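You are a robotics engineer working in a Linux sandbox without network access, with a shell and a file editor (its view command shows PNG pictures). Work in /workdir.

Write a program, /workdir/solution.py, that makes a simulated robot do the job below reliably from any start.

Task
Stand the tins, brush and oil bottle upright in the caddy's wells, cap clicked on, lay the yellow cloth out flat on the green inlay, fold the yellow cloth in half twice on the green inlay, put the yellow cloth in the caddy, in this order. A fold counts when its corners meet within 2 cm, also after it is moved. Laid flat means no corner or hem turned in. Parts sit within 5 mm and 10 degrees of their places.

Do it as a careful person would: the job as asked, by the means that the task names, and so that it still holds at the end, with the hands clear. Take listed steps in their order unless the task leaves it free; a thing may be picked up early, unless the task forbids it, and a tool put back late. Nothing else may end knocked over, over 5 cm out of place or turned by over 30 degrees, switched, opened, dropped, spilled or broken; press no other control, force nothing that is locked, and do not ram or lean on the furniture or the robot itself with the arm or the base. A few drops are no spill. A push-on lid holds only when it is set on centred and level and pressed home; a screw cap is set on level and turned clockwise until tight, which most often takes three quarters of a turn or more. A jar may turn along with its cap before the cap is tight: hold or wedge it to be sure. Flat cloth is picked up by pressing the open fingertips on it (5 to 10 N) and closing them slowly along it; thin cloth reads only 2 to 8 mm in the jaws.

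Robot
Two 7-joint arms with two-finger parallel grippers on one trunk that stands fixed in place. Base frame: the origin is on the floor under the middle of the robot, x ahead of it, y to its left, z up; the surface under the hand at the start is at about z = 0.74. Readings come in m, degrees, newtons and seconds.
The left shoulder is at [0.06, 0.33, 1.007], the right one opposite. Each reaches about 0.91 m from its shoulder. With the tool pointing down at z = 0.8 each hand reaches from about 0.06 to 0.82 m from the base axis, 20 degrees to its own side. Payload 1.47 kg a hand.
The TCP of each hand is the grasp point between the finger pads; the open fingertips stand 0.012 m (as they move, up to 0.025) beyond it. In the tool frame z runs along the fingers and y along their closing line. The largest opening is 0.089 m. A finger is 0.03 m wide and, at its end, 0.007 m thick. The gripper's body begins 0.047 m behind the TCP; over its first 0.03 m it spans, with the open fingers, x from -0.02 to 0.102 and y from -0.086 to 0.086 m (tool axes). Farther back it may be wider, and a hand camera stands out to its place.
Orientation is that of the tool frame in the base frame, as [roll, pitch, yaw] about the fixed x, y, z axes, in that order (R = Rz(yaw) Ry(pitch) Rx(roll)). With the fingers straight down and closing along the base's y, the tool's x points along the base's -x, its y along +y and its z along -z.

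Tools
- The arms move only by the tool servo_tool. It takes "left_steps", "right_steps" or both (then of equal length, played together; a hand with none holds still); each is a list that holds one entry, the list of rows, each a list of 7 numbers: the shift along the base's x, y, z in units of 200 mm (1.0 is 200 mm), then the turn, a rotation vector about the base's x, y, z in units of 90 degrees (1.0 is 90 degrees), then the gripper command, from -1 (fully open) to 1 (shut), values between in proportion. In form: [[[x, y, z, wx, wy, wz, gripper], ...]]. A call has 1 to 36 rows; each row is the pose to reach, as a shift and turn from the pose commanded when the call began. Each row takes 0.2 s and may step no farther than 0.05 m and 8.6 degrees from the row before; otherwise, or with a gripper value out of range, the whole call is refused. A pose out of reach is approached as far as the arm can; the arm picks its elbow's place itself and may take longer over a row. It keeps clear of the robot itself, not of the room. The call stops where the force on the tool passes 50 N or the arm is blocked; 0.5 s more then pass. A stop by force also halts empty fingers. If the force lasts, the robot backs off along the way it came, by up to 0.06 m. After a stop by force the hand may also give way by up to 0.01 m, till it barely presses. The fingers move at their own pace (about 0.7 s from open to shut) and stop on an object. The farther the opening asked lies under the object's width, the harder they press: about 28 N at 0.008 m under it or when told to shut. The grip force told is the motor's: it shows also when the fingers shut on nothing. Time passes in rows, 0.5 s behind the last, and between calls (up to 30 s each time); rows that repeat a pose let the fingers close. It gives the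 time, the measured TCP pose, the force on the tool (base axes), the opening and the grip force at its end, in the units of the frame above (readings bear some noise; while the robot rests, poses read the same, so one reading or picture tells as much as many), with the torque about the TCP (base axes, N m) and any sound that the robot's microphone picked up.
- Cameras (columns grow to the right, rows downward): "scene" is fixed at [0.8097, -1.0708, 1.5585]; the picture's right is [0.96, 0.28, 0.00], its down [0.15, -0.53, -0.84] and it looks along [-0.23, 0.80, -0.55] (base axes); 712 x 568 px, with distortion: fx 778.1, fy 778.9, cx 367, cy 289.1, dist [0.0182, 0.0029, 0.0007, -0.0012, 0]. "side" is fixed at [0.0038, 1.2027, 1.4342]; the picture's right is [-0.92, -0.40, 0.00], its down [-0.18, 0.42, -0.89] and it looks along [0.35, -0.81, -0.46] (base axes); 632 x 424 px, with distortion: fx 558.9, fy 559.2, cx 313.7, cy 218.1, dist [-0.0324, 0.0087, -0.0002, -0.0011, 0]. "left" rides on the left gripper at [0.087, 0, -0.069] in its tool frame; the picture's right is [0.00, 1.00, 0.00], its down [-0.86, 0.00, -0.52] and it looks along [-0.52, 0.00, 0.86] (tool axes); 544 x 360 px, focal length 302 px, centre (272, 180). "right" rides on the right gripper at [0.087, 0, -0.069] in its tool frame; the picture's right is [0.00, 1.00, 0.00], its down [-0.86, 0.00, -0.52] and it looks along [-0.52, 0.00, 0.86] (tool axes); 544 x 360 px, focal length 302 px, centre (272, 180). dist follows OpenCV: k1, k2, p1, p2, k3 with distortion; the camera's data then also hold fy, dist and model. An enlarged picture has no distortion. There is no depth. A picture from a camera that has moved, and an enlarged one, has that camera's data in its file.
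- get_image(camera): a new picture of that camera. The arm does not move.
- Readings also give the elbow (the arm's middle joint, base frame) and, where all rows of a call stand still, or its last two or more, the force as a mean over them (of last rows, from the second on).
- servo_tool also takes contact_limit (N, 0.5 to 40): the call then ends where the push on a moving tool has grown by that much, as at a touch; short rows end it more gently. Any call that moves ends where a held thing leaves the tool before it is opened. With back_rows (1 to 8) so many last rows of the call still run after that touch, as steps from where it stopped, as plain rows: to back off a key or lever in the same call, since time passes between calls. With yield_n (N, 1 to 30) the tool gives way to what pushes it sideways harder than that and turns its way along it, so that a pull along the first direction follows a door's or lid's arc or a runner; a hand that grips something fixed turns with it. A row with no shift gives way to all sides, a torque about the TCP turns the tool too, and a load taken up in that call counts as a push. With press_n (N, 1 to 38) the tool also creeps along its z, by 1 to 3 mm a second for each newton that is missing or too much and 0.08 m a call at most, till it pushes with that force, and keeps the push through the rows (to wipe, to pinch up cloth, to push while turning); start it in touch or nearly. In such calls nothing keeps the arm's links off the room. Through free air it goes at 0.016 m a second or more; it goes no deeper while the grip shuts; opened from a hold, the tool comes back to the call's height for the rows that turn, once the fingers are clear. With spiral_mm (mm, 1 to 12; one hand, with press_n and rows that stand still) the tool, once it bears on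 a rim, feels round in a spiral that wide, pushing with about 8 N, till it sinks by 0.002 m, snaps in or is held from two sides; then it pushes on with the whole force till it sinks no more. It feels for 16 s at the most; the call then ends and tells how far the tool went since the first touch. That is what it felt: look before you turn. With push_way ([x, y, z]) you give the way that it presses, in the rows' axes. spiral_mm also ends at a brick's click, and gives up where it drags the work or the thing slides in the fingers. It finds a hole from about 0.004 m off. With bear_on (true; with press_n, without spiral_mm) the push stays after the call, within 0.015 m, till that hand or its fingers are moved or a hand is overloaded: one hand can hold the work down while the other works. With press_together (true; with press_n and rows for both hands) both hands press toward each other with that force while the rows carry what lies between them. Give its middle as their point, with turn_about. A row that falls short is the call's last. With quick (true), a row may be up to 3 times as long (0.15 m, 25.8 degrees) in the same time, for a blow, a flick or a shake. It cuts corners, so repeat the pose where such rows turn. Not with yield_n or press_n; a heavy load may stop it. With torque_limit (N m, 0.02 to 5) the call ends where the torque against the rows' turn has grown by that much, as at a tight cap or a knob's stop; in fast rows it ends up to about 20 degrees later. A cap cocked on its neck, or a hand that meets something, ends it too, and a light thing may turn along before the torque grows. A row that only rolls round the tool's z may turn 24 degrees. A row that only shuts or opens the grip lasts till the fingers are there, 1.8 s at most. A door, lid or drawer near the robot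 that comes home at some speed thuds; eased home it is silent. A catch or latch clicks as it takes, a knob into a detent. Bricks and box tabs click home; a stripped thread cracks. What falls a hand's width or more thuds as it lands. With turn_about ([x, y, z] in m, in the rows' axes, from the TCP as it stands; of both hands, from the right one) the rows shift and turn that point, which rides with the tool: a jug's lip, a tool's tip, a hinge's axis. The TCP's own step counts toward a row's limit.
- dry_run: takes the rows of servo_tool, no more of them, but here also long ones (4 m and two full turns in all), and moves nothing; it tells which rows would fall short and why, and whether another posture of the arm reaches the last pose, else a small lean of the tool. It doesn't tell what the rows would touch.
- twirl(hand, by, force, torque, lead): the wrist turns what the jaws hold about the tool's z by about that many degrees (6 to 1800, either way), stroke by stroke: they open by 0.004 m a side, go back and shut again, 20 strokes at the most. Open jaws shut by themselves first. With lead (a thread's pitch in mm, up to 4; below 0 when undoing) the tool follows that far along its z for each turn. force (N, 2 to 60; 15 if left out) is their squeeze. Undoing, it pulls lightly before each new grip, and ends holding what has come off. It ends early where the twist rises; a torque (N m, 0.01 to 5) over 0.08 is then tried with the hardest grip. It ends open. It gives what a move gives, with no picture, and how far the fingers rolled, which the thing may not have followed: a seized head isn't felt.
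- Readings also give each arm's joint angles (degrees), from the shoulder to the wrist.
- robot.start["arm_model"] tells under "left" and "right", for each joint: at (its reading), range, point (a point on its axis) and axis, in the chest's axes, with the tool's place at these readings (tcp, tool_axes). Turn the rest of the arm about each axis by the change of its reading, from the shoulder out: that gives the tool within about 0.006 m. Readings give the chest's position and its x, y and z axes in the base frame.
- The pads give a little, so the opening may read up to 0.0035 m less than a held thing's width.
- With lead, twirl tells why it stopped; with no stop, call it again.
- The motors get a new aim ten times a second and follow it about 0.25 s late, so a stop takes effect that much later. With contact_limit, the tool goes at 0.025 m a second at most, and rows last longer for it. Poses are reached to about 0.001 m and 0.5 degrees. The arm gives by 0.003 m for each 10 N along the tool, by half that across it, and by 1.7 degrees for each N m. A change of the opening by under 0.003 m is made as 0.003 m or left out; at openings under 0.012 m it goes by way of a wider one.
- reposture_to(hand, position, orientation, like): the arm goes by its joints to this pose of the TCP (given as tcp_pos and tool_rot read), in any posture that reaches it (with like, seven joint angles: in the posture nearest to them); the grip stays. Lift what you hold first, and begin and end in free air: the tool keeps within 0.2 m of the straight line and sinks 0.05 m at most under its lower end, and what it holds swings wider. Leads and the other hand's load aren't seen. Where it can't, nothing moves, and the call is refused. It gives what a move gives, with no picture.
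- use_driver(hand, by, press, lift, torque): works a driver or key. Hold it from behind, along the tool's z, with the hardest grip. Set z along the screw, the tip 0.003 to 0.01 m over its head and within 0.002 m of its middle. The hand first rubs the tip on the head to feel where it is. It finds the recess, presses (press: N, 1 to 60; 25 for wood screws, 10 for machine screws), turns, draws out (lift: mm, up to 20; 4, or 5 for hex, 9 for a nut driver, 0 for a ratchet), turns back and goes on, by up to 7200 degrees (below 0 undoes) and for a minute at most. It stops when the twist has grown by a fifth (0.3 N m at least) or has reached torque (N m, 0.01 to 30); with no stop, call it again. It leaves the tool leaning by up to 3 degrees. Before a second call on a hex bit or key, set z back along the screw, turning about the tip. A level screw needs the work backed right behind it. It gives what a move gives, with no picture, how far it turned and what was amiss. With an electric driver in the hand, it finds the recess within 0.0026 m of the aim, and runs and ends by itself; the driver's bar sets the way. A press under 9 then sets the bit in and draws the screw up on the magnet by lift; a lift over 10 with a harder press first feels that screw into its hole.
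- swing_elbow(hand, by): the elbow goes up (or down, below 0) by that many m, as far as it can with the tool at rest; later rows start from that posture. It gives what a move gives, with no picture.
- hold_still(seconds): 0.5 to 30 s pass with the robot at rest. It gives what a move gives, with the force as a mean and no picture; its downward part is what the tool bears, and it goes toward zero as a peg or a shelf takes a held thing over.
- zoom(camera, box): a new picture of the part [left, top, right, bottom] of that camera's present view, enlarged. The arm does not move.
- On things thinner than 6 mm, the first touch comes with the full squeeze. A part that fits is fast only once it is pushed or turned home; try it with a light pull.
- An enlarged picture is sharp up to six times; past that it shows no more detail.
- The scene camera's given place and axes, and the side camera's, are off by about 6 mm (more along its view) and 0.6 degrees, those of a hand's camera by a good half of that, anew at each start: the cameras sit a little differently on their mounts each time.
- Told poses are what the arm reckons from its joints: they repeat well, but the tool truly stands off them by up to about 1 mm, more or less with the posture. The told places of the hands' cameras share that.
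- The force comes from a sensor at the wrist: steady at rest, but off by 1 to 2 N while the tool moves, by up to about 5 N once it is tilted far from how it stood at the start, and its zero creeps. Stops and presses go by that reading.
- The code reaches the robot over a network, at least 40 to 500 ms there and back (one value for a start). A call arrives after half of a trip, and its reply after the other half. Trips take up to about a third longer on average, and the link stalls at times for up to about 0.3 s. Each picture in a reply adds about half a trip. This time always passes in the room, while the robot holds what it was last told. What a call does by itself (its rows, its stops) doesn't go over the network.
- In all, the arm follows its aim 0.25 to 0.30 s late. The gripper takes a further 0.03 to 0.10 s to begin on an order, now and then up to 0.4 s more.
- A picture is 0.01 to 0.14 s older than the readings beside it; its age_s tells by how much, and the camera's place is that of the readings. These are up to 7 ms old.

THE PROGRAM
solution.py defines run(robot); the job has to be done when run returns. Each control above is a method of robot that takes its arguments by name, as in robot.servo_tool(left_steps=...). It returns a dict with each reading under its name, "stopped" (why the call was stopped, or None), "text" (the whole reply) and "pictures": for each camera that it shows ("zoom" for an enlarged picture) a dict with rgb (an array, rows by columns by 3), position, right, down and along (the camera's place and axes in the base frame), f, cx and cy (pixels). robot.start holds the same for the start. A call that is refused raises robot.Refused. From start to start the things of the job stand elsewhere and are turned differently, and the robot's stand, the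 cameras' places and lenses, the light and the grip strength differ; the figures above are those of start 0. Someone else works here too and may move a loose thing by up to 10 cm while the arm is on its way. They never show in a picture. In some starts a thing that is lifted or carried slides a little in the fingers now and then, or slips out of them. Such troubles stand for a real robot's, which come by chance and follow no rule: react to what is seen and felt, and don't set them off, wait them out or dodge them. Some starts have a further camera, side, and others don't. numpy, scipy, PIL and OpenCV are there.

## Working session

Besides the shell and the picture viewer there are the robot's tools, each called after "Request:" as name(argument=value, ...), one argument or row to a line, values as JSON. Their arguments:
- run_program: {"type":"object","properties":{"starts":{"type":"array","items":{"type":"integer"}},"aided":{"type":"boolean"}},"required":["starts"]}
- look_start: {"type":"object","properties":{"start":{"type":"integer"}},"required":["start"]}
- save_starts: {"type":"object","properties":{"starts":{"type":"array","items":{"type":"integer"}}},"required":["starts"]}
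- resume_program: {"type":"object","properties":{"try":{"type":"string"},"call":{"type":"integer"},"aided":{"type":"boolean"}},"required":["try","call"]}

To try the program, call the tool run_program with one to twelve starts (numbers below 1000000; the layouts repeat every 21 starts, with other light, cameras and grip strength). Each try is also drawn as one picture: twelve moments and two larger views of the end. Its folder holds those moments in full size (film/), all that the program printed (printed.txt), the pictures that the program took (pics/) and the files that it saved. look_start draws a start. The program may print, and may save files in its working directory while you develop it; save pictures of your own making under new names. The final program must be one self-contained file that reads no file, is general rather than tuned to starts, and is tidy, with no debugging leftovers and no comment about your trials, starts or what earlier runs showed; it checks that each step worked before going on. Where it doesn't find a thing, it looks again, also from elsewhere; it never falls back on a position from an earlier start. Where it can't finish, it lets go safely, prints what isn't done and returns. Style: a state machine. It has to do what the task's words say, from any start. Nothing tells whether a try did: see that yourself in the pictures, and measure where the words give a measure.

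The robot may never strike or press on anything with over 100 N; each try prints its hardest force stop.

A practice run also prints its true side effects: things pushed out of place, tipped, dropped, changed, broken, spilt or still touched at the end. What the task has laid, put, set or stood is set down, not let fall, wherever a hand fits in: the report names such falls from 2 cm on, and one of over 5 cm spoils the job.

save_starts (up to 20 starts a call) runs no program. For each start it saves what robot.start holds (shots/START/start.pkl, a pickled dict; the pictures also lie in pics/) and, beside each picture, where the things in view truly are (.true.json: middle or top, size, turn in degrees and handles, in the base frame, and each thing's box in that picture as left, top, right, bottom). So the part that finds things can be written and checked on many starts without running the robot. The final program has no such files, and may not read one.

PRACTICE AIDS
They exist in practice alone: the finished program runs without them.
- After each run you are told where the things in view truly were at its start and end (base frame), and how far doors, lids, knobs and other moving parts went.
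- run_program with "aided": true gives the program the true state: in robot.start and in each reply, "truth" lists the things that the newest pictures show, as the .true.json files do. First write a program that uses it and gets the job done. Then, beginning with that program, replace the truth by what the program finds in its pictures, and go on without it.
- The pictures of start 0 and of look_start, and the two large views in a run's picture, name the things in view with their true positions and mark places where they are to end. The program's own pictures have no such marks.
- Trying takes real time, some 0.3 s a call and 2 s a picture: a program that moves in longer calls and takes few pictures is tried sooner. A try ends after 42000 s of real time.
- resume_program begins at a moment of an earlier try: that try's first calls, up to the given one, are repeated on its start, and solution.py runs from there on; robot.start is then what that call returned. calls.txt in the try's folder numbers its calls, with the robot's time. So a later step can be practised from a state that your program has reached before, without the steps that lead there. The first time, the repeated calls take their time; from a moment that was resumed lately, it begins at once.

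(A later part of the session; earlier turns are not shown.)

Request:
run_program(
  starts=[44,45,46,48,49,50,51,52,53,54,55,56],
  aided=true,
)

```text
start 44: the program ran to its end; ended at 727 s after 409 calls; force stops 0; side effects: none; picture: runs/105_start44/film.png
truly, at the start (base frame, m): polish tin middle [0.512, -0.211, 0.762], turned -117.0 degrees; wax tin middle [0.519, -0.338, 0.762], turned 34.0 degrees; oil bottle middle [0.472, -0.4, 0.782], turned -4.0 degrees; dusting brush middle [0.526, -0.093, 0.748], turned -3.0 degrees; black bottle cap middle [0.539, -0.406, 0.749], turned -21.0 degrees; yellow cloth middle [0.761, 0.034, 0.759], its own corners [[0.702, 0.039, 0.741], [0.666, -0.016, 0.762], [0.866, -0.01, 0.742], [0.744, 0.146, 0.744]], 21% lying open; green inlay top [0.738, 0.227, 0.74], turned -90.0 degrees; caddy top [0.698, -0.238, 0.745], turned -90.0 degrees; caddy middle [0.698, -0.27, 0.753], turned -90.0 degrees; blue t-shirt middle [0.645, 0.382, 0.762], its own corners (two of the hem, then the upper outer ends) [[0.594, 0.359, 0.743], [0.649, 0.388, 0.742], [0.677, 0.32, 0.741], [0.601, 0.497, 0.741]], the middle of its top edge [0.69, 0.417, 0.742], 22% lying open
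truly, at the end (base frame, m): polish tin middle [0.61, -0.367, 0.767], turned -117.0 degrees; wax tin middle [0.678, -0.366, 0.767], turned 34.0 degrees; oil bottle middle [0.741, -0.367, 0.787], turned 11.0 degrees; dusting brush middle [0.797, -0.367, 0.789], turned -60.0 degrees; black bottle cap middle [0.741, -0.367, 0.822], turned -127.0 degrees; yellow cloth middle [0.693, -0.236, 0.749], its own corners [[0.589, -0.165, 0.75], [0.591, -0.167, 0.748], [0.588, -0.176, 0.746], [0.593, -0.182, 0.751]], 27% lying open; green inlay top [0.738, 0.227, 0.74], turned -90.0 degrees; caddy top [0.698, -0.237, 0.745], turned -90.0 degrees; blue t-shirt middle [0.645, 0.382, 0.762], its own corners (two of the hem, then the upper outer ends) [[0.594, 0.359, 0.743], [0.649, 0.388, 0.742], [0.677, 0.32, 0.741], [0.601, 0.497, 0.741]], the middle of its top edge [0.69, 0.417, 0.742], 22% lying open
Setback: the right hand did not arrive (stopped in row 7 (right hand): the held thing left the tool; the commanded pose is now the measured one)
Setback: the views of the caddy do not agree
The job is done.
rounds 3 1689

start 45: the program ran to its end; ended at 1635 s after 814 calls; force stops 0; side effects: none; picture: runs/105_start45/film.png
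truly, at the start (base frame, m): polish tin middle [0.477, -0.29, 0.762], turned -89.0 degrees; wax tin middle [0.442, -0.466, 0.762], turned 124.0 degrees; oil bottle middle [0.481, -0.375, 0.782], turned -159.0 degrees; dusting brush middle [0.534, -0.073, 0.748], turned 31.0 degrees; black bottle cap middle [0.413, -0.381, 0.749], turned 166.0 degrees; yellow cloth middle [0.641, 0.004, 0.762], its own corners [[0.575, 0.069, 0.741], [0.52, -0.007, 0.753], [0.699, -0.084, 0.741], [0.67, 0.06, 0.751]], 22% lying open; green inlay top [0.688, 0.177, 0.74], turned -90.0 degrees; caddy top [0.648, -0.288, 0.745], turned -90.0 degrees; caddy middle [0.648, -0.321, 0.753], turned -90.0 degrees; blue t-shirt middle [0.595, 0.332, 0.762], its own corners (two of the hem, then the upper outer ends) [[0.544, 0.309, 0.743], [0.599, 0.338, 0.742], [0.627, 0.27, 0.741], [0.551, 0.447, 0.741]], the middle of its top edge [0.64, 0.367, 0.742], 22% lying open
truly, at the end (base frame, m): polish tin middle [0.56, -0.419, 0.767], turned -89.0 degrees; wax tin middle [0.628, -0.418, 0.767], turned 124.0 degrees; oil bottle middle [0.691, -0.417, 0.787], turned -159.0 degrees; dusting brush middle [0.747, -0.417, 0.789], turned 60.0 degrees; black bottle cap middle [0.691, -0.417, 0.822], turned -127.0 degrees; yellow cloth middle [0.7, 0.021, 0.742], its own corners [[0.829, 0.167, 0.751], [0.841, -0.101, 0.751], [0.499, -0.12, 0.745], [0.53, 0.148, 0.741]], 87% lying open; green inlay top [0.688, 0.177, 0.74], turned -90.0 degrees; caddy top [0.648, -0.288, 0.745], turned -90.0 degrees; blue t-shirt middle [0.595, 0.332, 0.762], its own corners (two of the hem, then the upper outer ends) [[0.544, 0.309, 0.743], [0.599, 0.338, 0.742], [0.628, 0.27, 0.741], [0.551, 0.447, 0.741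]], the middle of its top edge [0.64, 0.367, 0.742], 22% lying open; caddy middle [0.648, -0.32, 0.753], turned -90.0 degrees
Not done: the cloth is not folded and in the caddy.
rounds 20 5256

start 46: the program ran to its end; ended at 901 s after 431 calls; force stops 0; side effects: none; picture: runs/105_start46/film.png
truly, at the start (base frame, m): polish tin middle [0.455, -0.124, 0.762], turned -156.0 degrees; wax tin middle [0.447, -0.205, 0.762], turned 150.0 degrees; oil bottle middle [0.472, -0.319, 0.782], turned -13.0 degrees; dusting brush middle [0.471, 0.047, 0.748], turned -21.0 degrees; black bottle cap middle [0.472, -0.363, 0.749], turned 174.0 degrees; yellow cloth middle [0.668, 0.17, 0.758], its own corners [[0.614, 0.219, 0.741], [0.578, 0.132, 0.756], [0.824, 0.133, 0.747], [0.692, 0.303, 0.741]], 27% lying open; green inlay top [0.688, 0.277, 0.74], turned -90.0 degrees; caddy top [0.648, -0.188, 0.745], turned -90.0 degrees; caddy middle [0.648, -0.22, 0.753], turned -90.0 degrees; blue t-shirt middle [0.595, 0.432, 0.762], its own corners (two of the hem, then the upper outer ends) [[0.544, 0.409, 0.743], [0.599, 0.438, 0.742], [0.627, 0.37, 0.741], [0.551, 0.547, 0.741]], the middle of its top edge [0.64, 0.467, 0.742], 22% lying open
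truly, at the end (base frame, m): polish tin middle [0.561, -0.317, 0.767], turned -156.0 degrees; wax tin middle [0.629, -0.318, 0.767], turned 150.0 degrees; oil bottle middle [0.692, -0.318, 0.787], turned -12.0 degrees; dusting brush middle [0.747, -0.317, 0.789], turned -60.0 degrees; black bottle cap middle [0.692, -0.318, 0.822], turned -87.0 degrees; yellow cloth middle [0.641, -0.195, 0.749], its own corners [[0.536, -0.129, 0.753], [0.537, -0.13, 0.751], [0.534, -0.14, 0.75], [0.538, -0.144, 0.753]], 26% lying open; green inlay top [0.688, 0.277, 0.74], turned -90.0 degrees; caddy top [0.649, -0.188, 0.745], turned -90.0 degrees; blue t-shirt middle [0.595, 0.432, 0.762], its own corners (two of the hem, then the upper outer ends) [[0.544, 0.409, 0.743], [0.599, 0.438, 0.742], [0.629, 0.37, 0.741], [0.551, 0.547, 0.741]], the middle of its top edge [0.64, 0.467, 0.742], 22% lying open
Setback: the brush does not go home
The job is done.
rounds 4 2385

start 48: the program ran to its end; ended at 945 s after 541 calls; force stops 0; side effects: none; picture: runs/105_start48/film.png
truly, at the start (base frame, m): polish tin middle [0.454, -0.289, 0.762], turned -122.0 degrees; wax tin middle [0.469, -0.441, 0.762], turned 24.0 degrees; oil bottle middle [0.449, -0.355, 0.782], turned -83.0 degrees; dusting brush middle [0.565, -0.086, 0.748], turned 16.0 degrees; black bottle cap middle [0.387, -0.392, 0.749], turned -175.0 degrees; yellow cloth middle [0.671, -0.044, 0.762], its own corners [[0.627, 0.011, 0.741], [0.565, -0.023, 0.76], [0.737, -0.134, 0.742], [0.729, 0.042, 0.741]], 20% lying open; green inlay top [0.688, 0.177, 0.74], turned -90.0 degrees; caddy top [0.648, -0.288, 0.745], turned -90.0 degrees; blue t-shirt middle [0.595, 0.332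, 0.762], its own corners (two of the hem, then the upper outer ends) [[0.544, 0.309, 0.743], [0.599, 0.338, 0.742], [0.627, 0.27, 0.741], [0.551, 0.447, 0.741]], the middle of its top edge [0.64, 0.367, 0.742], 22% lying open; caddy middle [0.648, -0.321, 0.753], turned -90.0 degrees
truly, at the end (base frame, m): polish tin middle [0.559, -0.417, 0.767], turned -122.0 degrees; wax tin middle [0.629, -0.417, 0.767], turned 24.0 degrees; oil bottle middle [0.691, -0.418, 0.787], turned -83.0 degrees; dusting brush middle [0.746, -0.417, 0.789], turned 60.0 degrees; black bottle cap middle [0.691, -0.418, 0.822], turned -121.0 degrees; yellow cloth middle [0.647, -0.288, 0.749], its own corners [[0.745, -0.213, 0.746], [0.733, -0.232, 0.76], [0.738, -0.204, 0.751], [0.738, -0.207, 0.749]], 26% lying open; green inlay top [0.688, 0.177, 0.74], turned -90.0 degrees; caddy top [0.648, -0.288, 0.745], turned -90.0 degrees; blue t-shirt middle [0.595, 0.332, 0.762], its own corners (two of the hem, then the upper outer ends) [[0.544, 0.309, 0.743], [0.599, 0.338, 0.742], [0.627, 0.27, 0.741], [0.551, 0.447, 0.741]], the middle of its top edge [0.64, 0.367, 0.742], 22% lying open; caddy middle [0.648, -0.32, 0.753], turned -90.0 degrees
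Setback: the bottle cap was not found
Setback: the line to be creased cannot be reached
Setback: the line to be creased cannot be reached
The job is done.
rounds 7 2758

start 49: the program ran to its end; ended at 662 s after 335 calls; force stops 0; side effects: none; picture: runs/105_start49/film.png
truly, at the start (base frame, m): polish tin middle [0.439, -0.23, 0.762], turned -92.0 degrees; wax tin middle [0.479, -0.295, 0.762], turned -85.0 degrees; oil bottle middle [0.433, -0.451, 0.782], turned 28.0 degrees; dusting brush middle [0.497, -0.063, 0.748], turned -4.0 degrees; black bottle cap middle [0.446, -0.369, 0.749], turned 129.0 degrees; yellow cloth middle [0.687, -0.032, 0.758], its own corners [[0.623, 0.007, 0.741], [0.565, -0.059, 0.748], [0.799, -0.102, 0.741], [0.744, 0.098, 0.741]], 28% lying open; green inlay top [0.688, 0.177, 0.74], turned -90.0 degrees; caddy top [0.648, -0.288, 0.745], turned -90.0 degrees; caddy middle [0.648, -0.32, 0.753], turned -90.0 degrees
truly, at the end (base frame, m): polish tin middle [0.559, -0.418, 0.767], turned -92.0 degrees; wax tin middle [0.627, -0.417, 0.767], turned -85.0 degrees; oil bottle middle [0.691, -0.416, 0.787], turned 28.0 degrees; dusting brush middle [0.746, -0.416, 0.789], turned -75.0 degrees; black bottle cap middle [0.651, -0.368, 0.754], turned -43.0 degrees; yellow cloth middle [0.687, -0.032, 0.758], its own corners [[0.623, 0.007, 0.741], [0.565, -0.059, 0.748], [0.799, -0.102, 0.741], [0.744, 0.098, 0.741]], 28% lying open; green inlay top [0.688, 0.177, 0.74], turned -90.0 degrees; caddy top [0.648, -0.287, 0.745], turned -90.0 degrees; blue t-shirt middle [0.595, 0.332, 0.762], its own corners (two of the hem, then the upper outer ends) [[0.544, 0.309, 0.743], [0.599, 0.338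, 0.742], [0.627, 0.27, 0.741], [0.551, 0.447, 0.741]], the middle of its top edge [0.64, 0.367, 0.742], 22% lying open; caddy middle [0.648, -0.32, 0.753], turned -90.0 degrees
Setback: the bottle cap has moved
Setback: the right hand did not arrive (stopped in row 15 (right hand): the held thing left the tool; the commanded pose is now the measured one)
Setback: no way was found to carry the bottle cap
Setback: no way was found to carry the bottle cap
Setback: no way was found to carry the bottle cap
Setback: no way was found to carry the bottle cap
Setback: no way was found to carry the bottle cap
Setback: no way was found to carry the bottle cap
Setback: no way was found to carry the bottle cap
Setback: no way was found to carry the bottle cap
Setback: no way was found to carry the bottle cap
Setback: no way was found to carry the bottle cap
Setback: no way was found to carry the bottle cap
Not done: the bottle cap is not in its place; the cloth is not folded and in the caddy.
rounds 0 570

start 50: the program ran to its end; ended at 1527 s after 801 calls; force stops 0; side effects: none; picture: runs/105_start50/film.png
truly, at the start (base frame, m): polish tin middle [0.412, -0.123, 0.762], turned -95.0 degrees; wax tin middle [0.397, -0.222, 0.762], turned -104.0 degrees; oil bottle middle [0.393, -0.307, 0.782], turned 162.0 degrees; dusting brush middle [0.441, 0.049, 0.748], turned -13.0 degrees; black bottle cap middle [0.407, -0.356, 0.749], turned -128.0 degrees; yellow cloth middle [0.67, 0.08, 0.76], its own corners [[0.595, 0.115, 0.741], [0.545, 0.053, 0.756], [0.762, 0.009, 0.743], [0.688, 0.153, 0.753]], 24% lying open; green inlay top [0.638, 0.277, 0.74], turned -90.0 degrees; caddy top [0.598, -0.188, 0.745], turned -90.0 degrees; caddy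 middle [0.598, -0.22, 0.753], turned -90.0 degrees; blue t-shirt middle [0.545, 0.432, 0.762], its own corners (two of the hem, then the upper outer ends) [[0.494, 0.409, 0.743], [0.549, 0.438, 0.742], [0.577, 0.37, 0.741], [0.501, 0.547, 0.741]], the middle of its top edge [0.59, 0.467, 0.742], 22% lying open
truly, at the end (base frame, m): polish tin middle [0.51, -0.318, 0.767], turned -94.0 degrees; wax tin middle [0.579, -0.318, 0.767], turned -104.0 degrees; oil bottle middle [0.641, -0.318, 0.787], turned 162.0 degrees; dusting brush middle [0.697, -0.317, 0.789], turned -74.0 degrees; black bottle cap middle [0.641, -0.318, 0.822], turned -117.0 degrees; yellow cloth middle [0.585, 0.122, 0.742], its own corners [[0.78, -0.03, 0.757], [0.77, 0.253, 0.758], [0.379, 0.273, 0.741], [0.38, -0.023, 0.743]], 99% lying open; green inlay top [0.638, 0.277, 0.74], turned -90.0 degrees; caddy top [0.598, -0.188, 0.745], turned -90.0 degrees; blue t-shirt middle [0.545, 0.432, 0.762], its own corners (two of the hem, then the upper outer ends) [[0.494, 0.409, 0.743], [0.549, 0.438, 0.742], [0.577, 0.37, 0.741], [0.501, 0.547, 0.741]], the middle of its top edge [0.59, 0.467, 0.742], 22% lying open; caddy middle [0.598, -0.22, 0.753], turned -90.0 degrees
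Not done: the cloth is not folded and in the caddy.
rounds 20 5105

start 51: the program crashed; ended at 1614 s after 748 calls; force stops 0; side effects: none; picture: runs/105_start51/film.png
truly, at the start (base frame, m): polish tin middle [0.358, -0.185, 0.762], turned -168.0 degrees; wax tin middle [0.33, -0.364, 0.762], turned 113.0 degrees; oil bottle middle [0.333, -0.301, 0.782], turned 73.0 degrees; dusting brush middle [0.463, -0.07, 0.748], turned 13.0 degrees; black bottle cap middle [0.326, -0.44, 0.749], turned 136.0 degrees; yellow cloth middle [0.486, 0.041, 0.757], its own corners [[0.405, 0.061, 0.741], [0.372, 0.008, 0.762], [0.581, -0.027, 0.741], [0.606, 0.154, 0.742]], 31% lying open; green inlay top [0.588, 0.227, 0.74], turned -90.0 degrees; caddy top [0.548, -0.238, 0.745], turned -90.0 degrees; caddy middle [0.548, -0.27, 0.753], turned -90.0 degrees; blue t-shirt middle [0.495, 0.382, 0.762], its own corners (two of the hem, then the upper outer ends) [[0.444, 0.359, 0.743], [0.499, 0.388, 0.742], [0.527, 0.32, 0.741], [0.451, 0.497, 0.741]], the middle of its top edge [0.54, 0.417, 0.742], 22% lying open
truly, at the end (base frame, m): polish tin middle [0.458, -0.366, 0.767], turned -166.0 degrees; wax tin middle [0.528, -0.367, 0.767], turned 113.0 degrees; oil bottle middle [0.592, -0.368, 0.787], turned 74.0 degrees; dusting brush middle [0.645, -0.368, 0.789], turned 75.0 degrees; black bottle cap middle [0.592, -0.368, 0.822], turned 106.0 degrees; yellow cloth middle [0.432, 0.07, 0.742], its own corners [[0.334, 0.22, 0.744], [0.333, -0.076, 0.742], [0.334, -0.079, 0.741], [0.338, 0.219, 0.744]], 49% lying open; green inlay top [0.588, 0.227, 0.74], turned -90.0 degrees; caddy top [0.548, -0.237, 0.745], turned -90.0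 degrees; caddy middle [0.548, -0.27, 0.753], turned -90.0 degrees
Setback: the line to be creased cannot be reached
Setback: the line to be creased cannot be reached
Setback: the left hand did not arrive (out of reach)
Setback: the left hand did not arrive (out of reach)
Setback: the line to be creased cannot be reached
Setback: the line to be creased cannot be reached
Setback: the line to be creased cannot be reached
Setback: the line to be creased cannot be reached
Setback: the left hand did not arrive (out of reach)
Setback: the line to be creased cannot be reached
Setback: the left hand did not arrive (out of reach)
Traceback (most recent call last):
  File "solution.py", line 2541, in run
    truth0(robot); J=Job(robot); J.run(); print('rounds',J.rounds,int(time.monotonic()-J.began))
                                 ~~~~~^^
  File "solution.py", line 2280, in run
    state = state()
  File "solution.py", line 2446, in fold_cloth_again
    self.folder.fold_second(self.sheet, self.pinch_force(self.fold_cloth_again))
    ~~~~~~~~~~~~~~~~~~~~~~~^^^^^^^^^^^^^^^^^^^^^^^^^^^^^^^^^^^^^^^^^^^^^^^^^^^^^
  File "solution.py", line 2181, in fold_second
    self.top = self.flatter_side(sheet, 0)
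               ~~~~~~~~~~~~~~~~~^^^^^^^^^^
  File "solution.py", line 2170, in flatter_side
    keep('side', [bare(view)], (self.inlay.near, self.inlay.right))  #DBG
                  ~~~~^^^^^^
  File "solution.py", line 2526, in bare
    return {k:x for k,x in v.__dict__.items() if k not in ('tones','colours','clear')}
                           ^^^^^^^^^^
AttributeError: 'NoneType' object has no attribute '__dict__'. Did you mean: '__dir__'?

start 52: the program ran to its end; ended at 456 s after 216 calls; force stops 0; side effects: none; picture: runs/105_start52/film.png
truly, at the start (base frame, m): polish tin middle [0.365, -0.255, 0.762], turned -76.0 degrees; wax tin middle [0.352, -0.366, 0.762], turned -102.0 degrees; oil bottle middle [0.304, -0.251, 0.782], turned 91.0 degrees; dusting brush middle [0.396, -0.068, 0.748], turned 34.0 degrees; black bottle cap middle [0.313, -0.44, 0.749], turned 115.0 degrees; yellow cloth middle [0.548, 0.031, 0.762], its own corners [[0.48, 0.063, 0.741], [0.43, 0.006, 0.751], [0.61, -0.048, 0.741], [0.533, 0.08, 0.772]], 19% lying open; green inlay top [0.588, 0.177, 0.74], turned -90.0 degrees; caddy top [0.548, -0.288, 0.745], turned -90.0 degrees; caddy middle [0.548, -0.321, 0.753], turned -90.0 degrees; blue t-shirt middle [0.495, 0.332, 0.762], its own corners (two of the hem, then the upper outer ends) [[0.444, 0.309, 0.743], [0.499, 0.338, 0.742], [0.527, 0.27, 0.741], [0.451, 0.447, 0.741]], the middle of its top edge [0.54, 0.367, 0.742], 22% lying open
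truly, at the end (base frame, m): polish tin middle [0.459, -0.418, 0.767], turned -76.0 degrees; wax tin middle [0.529, -0.418, 0.767], turned -103.0 degrees; oil bottle middle [0.591, -0.418, 0.787], turned 90.0 degrees; dusting brush middle [0.647, -0.418, 0.789], turned 75.0 degrees; black bottle cap middle [0.591, -0.418, 0.822], turned -80.0 degrees; yellow cloth middle [0.545, 0.019, 0.757], its own corners [[0.469, 0.058, 0.741], [0.413, 0.006, 0.749], [0.608, -0.075, 0.742], [0.551, 0.036, 0.766]], 23% lying open; green inlay top [0.588, 0.177, 0.74], turned -90.0 degrees; caddy top [0.548, -0.288, 0.745], turned -90.0 degrees; blue t-shirt middle [0.495, 0.332, 0.762], its own corners (two of the hem, then the upper outer ends) [[0.444, 0.309, 0.743], [0.499, 0.338, 0.742], [0.527, 0.27, 0.741], [0.451, 0.447, 0.741]], the middle of its top edge [0.54, 0.367, 0.742], 22% lying open; caddy middle [0.548, -0.321, 0.753], turned -90.0 degrees
Setback: the left hand did not arrive (out of reach)
Setback: the left hand did not arrive (out of reach)
Setback: the left hand did not arrive (out of reach)
Setback: the left hand did not arrive (out of reach)
Setback: the left hand did not arrive (out of reach)
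Setback: the left hand did not arrive (out of reach)
Setback: the left hand did not arrive (out of reach)
Setback: the left hand did not arrive (out of reach)
Setback: the left hand did not arrive (out of reach)
Setback: the left hand did not arrive (out of reach)
Setback: the left hand did not arrive (out of reach)
Setback: the left hand did not arrive (out of reach)
Setback: the left hand did not arrive (out of reach)
Not done: the cloth is not folded and in the caddy.
rounds 1 712

start 53: the program ran to its end; ended at 204 s after 118 calls; force stops 0; side effects: none; picture: runs/105_start53/film.png
truly, at the start (base frame, m): polish tin middle [0.525, -0.227, 0.762], turned -102.0 degrees; wax tin middle [0.493, -0.313, 0.762], turned 132.0 degrees; oil bottle middle [0.501, -0.389, 0.782], turned -81.0 degrees; dusting brush middle [0.632, -0.111, 0.748], turned -24.0 degrees; black bottle cap middle [0.548, -0.379, 0.749], turned -19.0 degrees; yellow cloth middle [0.71, 0.01, 0.758], its own corners [[0.659, 0.048, 0.741], [0.607, 0.021, 0.768], [0.769, -0.113, 0.742], [0.78, 0.117, 0.744]], 26% lying open; green inlay top [0.738, 0.177, 0.74], turned -90.0 degrees; caddy top [0.698, -0.288, 0.745], turned -90.0 degrees; caddy middle [0.698, -0.32, 0.753], turned -90.0 degrees
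truly, at the end (base frame, m): polish tin middle [0.525, -0.227, 0.762], turned -102.0 degrees; wax tin middle [0.493, -0.313, 0.762], turned 132.0 degrees; oil bottle middle [0.501, -0.389, 0.782], turned -81.0 degrees; dusting brush middle [0.632, -0.111, 0.748], turned -24.0 degrees; black bottle cap middle [0.548, -0.379, 0.749], turned -19.0 degrees; yellow cloth middle [0.71, 0.01, 0.758], its own corners [[0.659, 0.048, 0.741], [0.607, 0.021, 0.768], [0.769, -0.113, 0.742], [0.78, 0.117, 0.744]], 26% lying open; green inlay top [0.738, 0.177, 0.74], turned -90.0 degrees; caddy top [0.698, -0.288, 0.745], turned -90.0 degrees; blue t-shirt middle [0.645, 0.332, 0.762], its own corners (two of the hem, then the upper outer ends) [[0.594, 0.309, 0.743], [0.649, 0.338, 0.742], [0.677, 0.27, 0.741], [0.601, 0.447, 0.741]], the middle of its top edge [0.69, 0.367, 0.742], 22% lying open
Setback: the polish tin or a thing near it is not where it was seen
Setback: the polish tin or a thing near it is not where it was seen
Setback: the polish tin or a thing near it is not where it was seen
Setback: the polish tin or a thing near it is not where it was seen
Setback: the polish tin or a thing near it is not where it was seen
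Setback: the polish tin or a thing near it is not where it was seen
Setback: the polish tin or a thing near it is not where it was seen
Setback: the polish tin or a thing near it is not where it was seen
Setback: the polish tin or a thing near it is not where it was seen
Setback: the polish tin or a thing near it is not where it was seen
Setback: the polish tin or a thing near it is not where it was seen
Setback: the polish tin or a thing near it is not where it was seen
Setback: the polish tin or a thing near it is not where it was seen
Not done: the polish tin is not in its place; the wax tin is not in its place; the brush is not in its place; the oil bottle is not in its place; the bottle cap is not in its place; the cloth is not folded and in the caddy.
rounds 0 188

start 54: the program crashed; ended at 1186 s after 649 calls; force stops 1, the hardest at 59 N; side effects: none; picture: runs/105_start54/film.png
truly, at the start (base frame, m): polish tin middle [0.385, -0.22, 0.762], turned 150.0 degrees; wax tin middle [0.411, -0.302, 0.762], turned 77.0 degrees; oil bottle middle [0.401, -0.422, 0.782], turned -117.0 degrees; dusting brush middle [0.476, -0.115, 0.748], turned -3.0 degrees; black bottle cap middle [0.35, -0.312, 0.749], turned 123.0 degrees; yellow cloth middle [0.622, -0.017, 0.757], its own corners [[0.582, 0.045, 0.741], [0.517, 0.008, 0.762], [0.657, -0.16, 0.742], [0.693, 0.071, 0.755]], 26% lying open; green inlay top [0.638, 0.177, 0.74], turned -90.0 degrees; caddy top [0.598, -0.288, 0.745], turned -90.0 degrees; caddy middle [0.598, -0.32, 0.753], turned -90.0 degrees; blue t-shirt middle [0.545, 0.332, 0.762], its own corners (two of the hem, then the upper outer ends) [[0.494, 0.309, 0.743], [0.549, 0.338, 0.742], [0.577, 0.27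, 0.741], [0.501, 0.447, 0.741]], the middle of its top edge [0.59, 0.367, 0.742], 22% lying open
truly, at the end (base frame, m): polish tin middle [0.509, -0.418, 0.767], turned 150.0 degrees; wax tin middle [0.578, -0.416, 0.767], turned 76.0 degrees; oil bottle middle [0.641, -0.417, 0.787], turned -115.0 degrees; dusting brush middle [0.696, -0.417, 0.789], turned -75.0 degrees; black bottle cap middle [0.641, -0.417, 0.822], turned 106.0 degrees; yellow cloth middle [0.483, 0.021, 0.742], its own corners [[0.389, 0.175, 0.741], [0.381, -0.122, 0.741], [0.38, -0.126, 0.745], [0.389, 0.169, 0.742]], 51% lying open; green inlay top [0.638, 0.177, 0.74], turned -90.0 degrees; caddy top [0.598, -0.288, 0.745], turned -90.0 degrees; caddy middle [0.598, -0.32, 0.753], turned -90.0 degrees
Traceback (most recent call last):
  File "solution.py", line 2541, in run
    truth0(robot); J=Job(robot); J.run(); print('rounds',J.rounds,int(time.monotonic()-J.began))
                                 ~~~~~^^
  File "solution.py", line 2280, in run
    state = state()
  File "solution.py", line 2446, in fold_cloth_again
    self.folder.fold_second(self.sheet, self.pinch_force(self.fold_cloth_again))
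    ~~~~~~~~~~~~~~~~~~~~~~~^^^^^^^^^^^^^^^^^^^^^^^^^^^^^^^^^^^^^^^^^^^^^^^^^^^^^
  File "solution.py", line 2181, in fold_second
    self.top = self.flatter_side(sheet, 0)
               ~~~~~~~~~~~~~~~~~^^^^^^^^^^
  File "solution.py", line 2170, in flatter_side
    keep('side', [bare(view)], (self.inlay.near, self.inlay.right))  #DBG
                  ~~~~^^^^^^
  File "solution.py", line 2526, in bare
    return {k:x for k,x in v.__dict__.items() if k not in ('tones','colours','clear')}
                           ^^^^^^^^^^
AttributeError: 'NoneType' object has no attribute '__dict__'. Did you mean: '__dir__'?

start 55: the program ran to its end; ended at 1673 s after 885 calls; force stops 0; side effects: none; picture: runs/105_start55/film.png
truly, at the start (base frame, m): polish tin middle [0.467, -0.174, 0.762], turned -13.0 degrees; wax tin middle [0.411, -0.292, 0.762], turned 1.0 degrees; oil bottle middle [0.47, -0.281, 0.782], turned 25.0 degrees; dusting brush middle [0.51, 0.043, 0.748], turned 21.0 degrees; black bottle cap middle [0.425, -0.379, 0.749], turned 152.0 degrees; yellow cloth middle [0.634, 0.086, 0.762], its own corners [[0.572, 0.148, 0.741], [0.516, 0.092, 0.748], [0.701, 0.002, 0.741], [0.637, 0.131, 0.774]], 18% lying open; green inlay top [0.688, 0.277, 0.74], turned -90.0 degrees; caddy top [0.648, -0.188, 0.745], turned -90.0 degrees; caddy middle [0.648, -0.22, 0.753], turned -90.0 degrees; blue t-shirt middle [0.595, 0.432, 0.762], its own corners (two of the hem, then the upper outer ends) [[0.544, 0.409, 0.743], [0.599, 0.438, 0.742], [0.627, 0.37, 0.741], [0.551, 0.547, 0.741]], the middle of its top edge [0.64, 0.467, 0.742], 22% lying open
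truly, at the end (base frame, m): polish tin middle [0.559, -0.318, 0.767], turned -8.0 degrees; wax tin middle [0.629, -0.319, 0.767], turned 2.0 degrees; oil bottle middle [0.691, -0.319, 0.787], turned 24.0 degrees; dusting brush middle [0.746, -0.317, 0.789], turned 61.0 degrees; black bottle cap middle [0.691, -0.319, 0.822], turned -95.0 degrees; yellow cloth middle [0.668, 0.123, 0.744], its own corners [[0.437, 0.057, 0.752], [0.558, 0.316, 0.761], [0.705, 0.169, 0.744], [0.789, -0.044, 0.746]], 80% lying open; green inlay top [0.688, 0.277, 0.74], turned -90.0 degrees; caddy top [0.648, -0.188, 0.745], turned -90.0 degrees; blue t-shirt middle [0.596, 0.432, 0.762], its own corners (two of the hem, then the upper outer ends) [[0.545, 0.408, 0.742], [0.599, 0.438, 0.742], [0.631, 0.37, 0.741], [0.551, 0.547, 0.741]], the middle of its top edge [0.64, 0.468, 0.742], 22% lying open
Setback: the right hand did not arrive (stopped in row 4 (right hand): the held thing left the tool; the commanded pose is now the measured one)
Setback: the polish tin has moved
Setback: the bottle cap has moved
Setback: the bottle cap has moved
Setback: the cloth has slipped out
Not done: the cloth is not folded and in the caddy.
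rounds 19 5315

start 56: the program ran to its end; ended at 1501 s after 812 calls; force stops 0; side effects: none; picture: runs/105_start56/film.png
truly, at the start (base frame, m): polish tin middle [0.397, -0.172, 0.762], turned -141.0 degrees; wax tin middle [0.399, -0.354, 0.762], turned -179.0 degrees; oil bottle middle [0.41, -0.414, 0.782], turned -35.0 degrees; dusting brush middle [0.403, 0.003, 0.748], turned -14.0 degrees; black bottle cap middle [0.346, -0.107, 0.749], turned -164.0 degrees; yellow cloth middle [0.527, 0.049, 0.76], its own corners [[0.459, 0.07, 0.741], [0.447, -0.049, 0.748], [0.57, -0.025, 0.741], [0.535, 0.196, 0.751]], 22% lying open; green inlay top [0.638, 0.227, 0.74], turned -90.0 degrees; caddy top [0.598, -0.238, 0.745], turned -90.0 degrees; caddy middle [0.598, -0.27, 0.753], turned -90.0 degrees; blue t-shirt middle [0.545, 0.382, 0.762], its own corners (two of the hem, then the upper outer ends) [[0.494, 0.359, 0.743], [0.549, 0.388, 0.742], [0.577, 0.32, 0.741], [0.501, 0.497, 0.741]], the middle of its top edge [0.59, 0.417, 0.742], 22% lying open
truly, at the end (base frame, m): polish tin middle [0.509, -0.368, 0.767], turned -142.0 degrees; wax tin middle [0.579, -0.368, 0.767], turned -178.0 degrees; oil bottle middle [0.641, -0.368, 0.787], turned -35.0 degrees; dusting brush middle [0.696, -0.367, 0.789], turned -75.0 degrees; black bottle cap middle [0.641, -0.368, 0.822], turned -99.0 degrees; yellow cloth middle [0.572, 0.156, 0.749], its own corners [[0.522, 0.17, 0.762], [0.49, 0.182, 0.751], [0.622, -0.062, 0.748], [0.411, 0.129, 0.743]], 43% lying open; green inlay top [0.638, 0.227, 0.74], turned -90.0 degrees; caddy top [0.598, -0.238, 0.745], turned -90.0 degrees; blue t-shirt middle [0.545, 0.382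, 0.762], its own corners (two of the hem, then the upper outer ends) [[0.494, 0.359, 0.743], [0.549, 0.388, 0.742], [0.578, 0.32, 0.741], [0.501, 0.497, 0.741]], the middle of its top edge [0.59, 0.417, 0.742], 22% lying open; caddy middle [0.598, -0.27, 0.753], turned -90.0 degrees
Setback: the left hand did not arrive (out of reach)
Setback: the left hand did not arrive (out of reach)
Setback: the left hand did not arrive (out of reach)
Setback: the line to be folded along cannot be reached
Setback: the line to be folded along cannot be reached
Setback: the cloth has slipped out
Not done: the cloth is not folded and in the caddy.
rounds 16 5175
```

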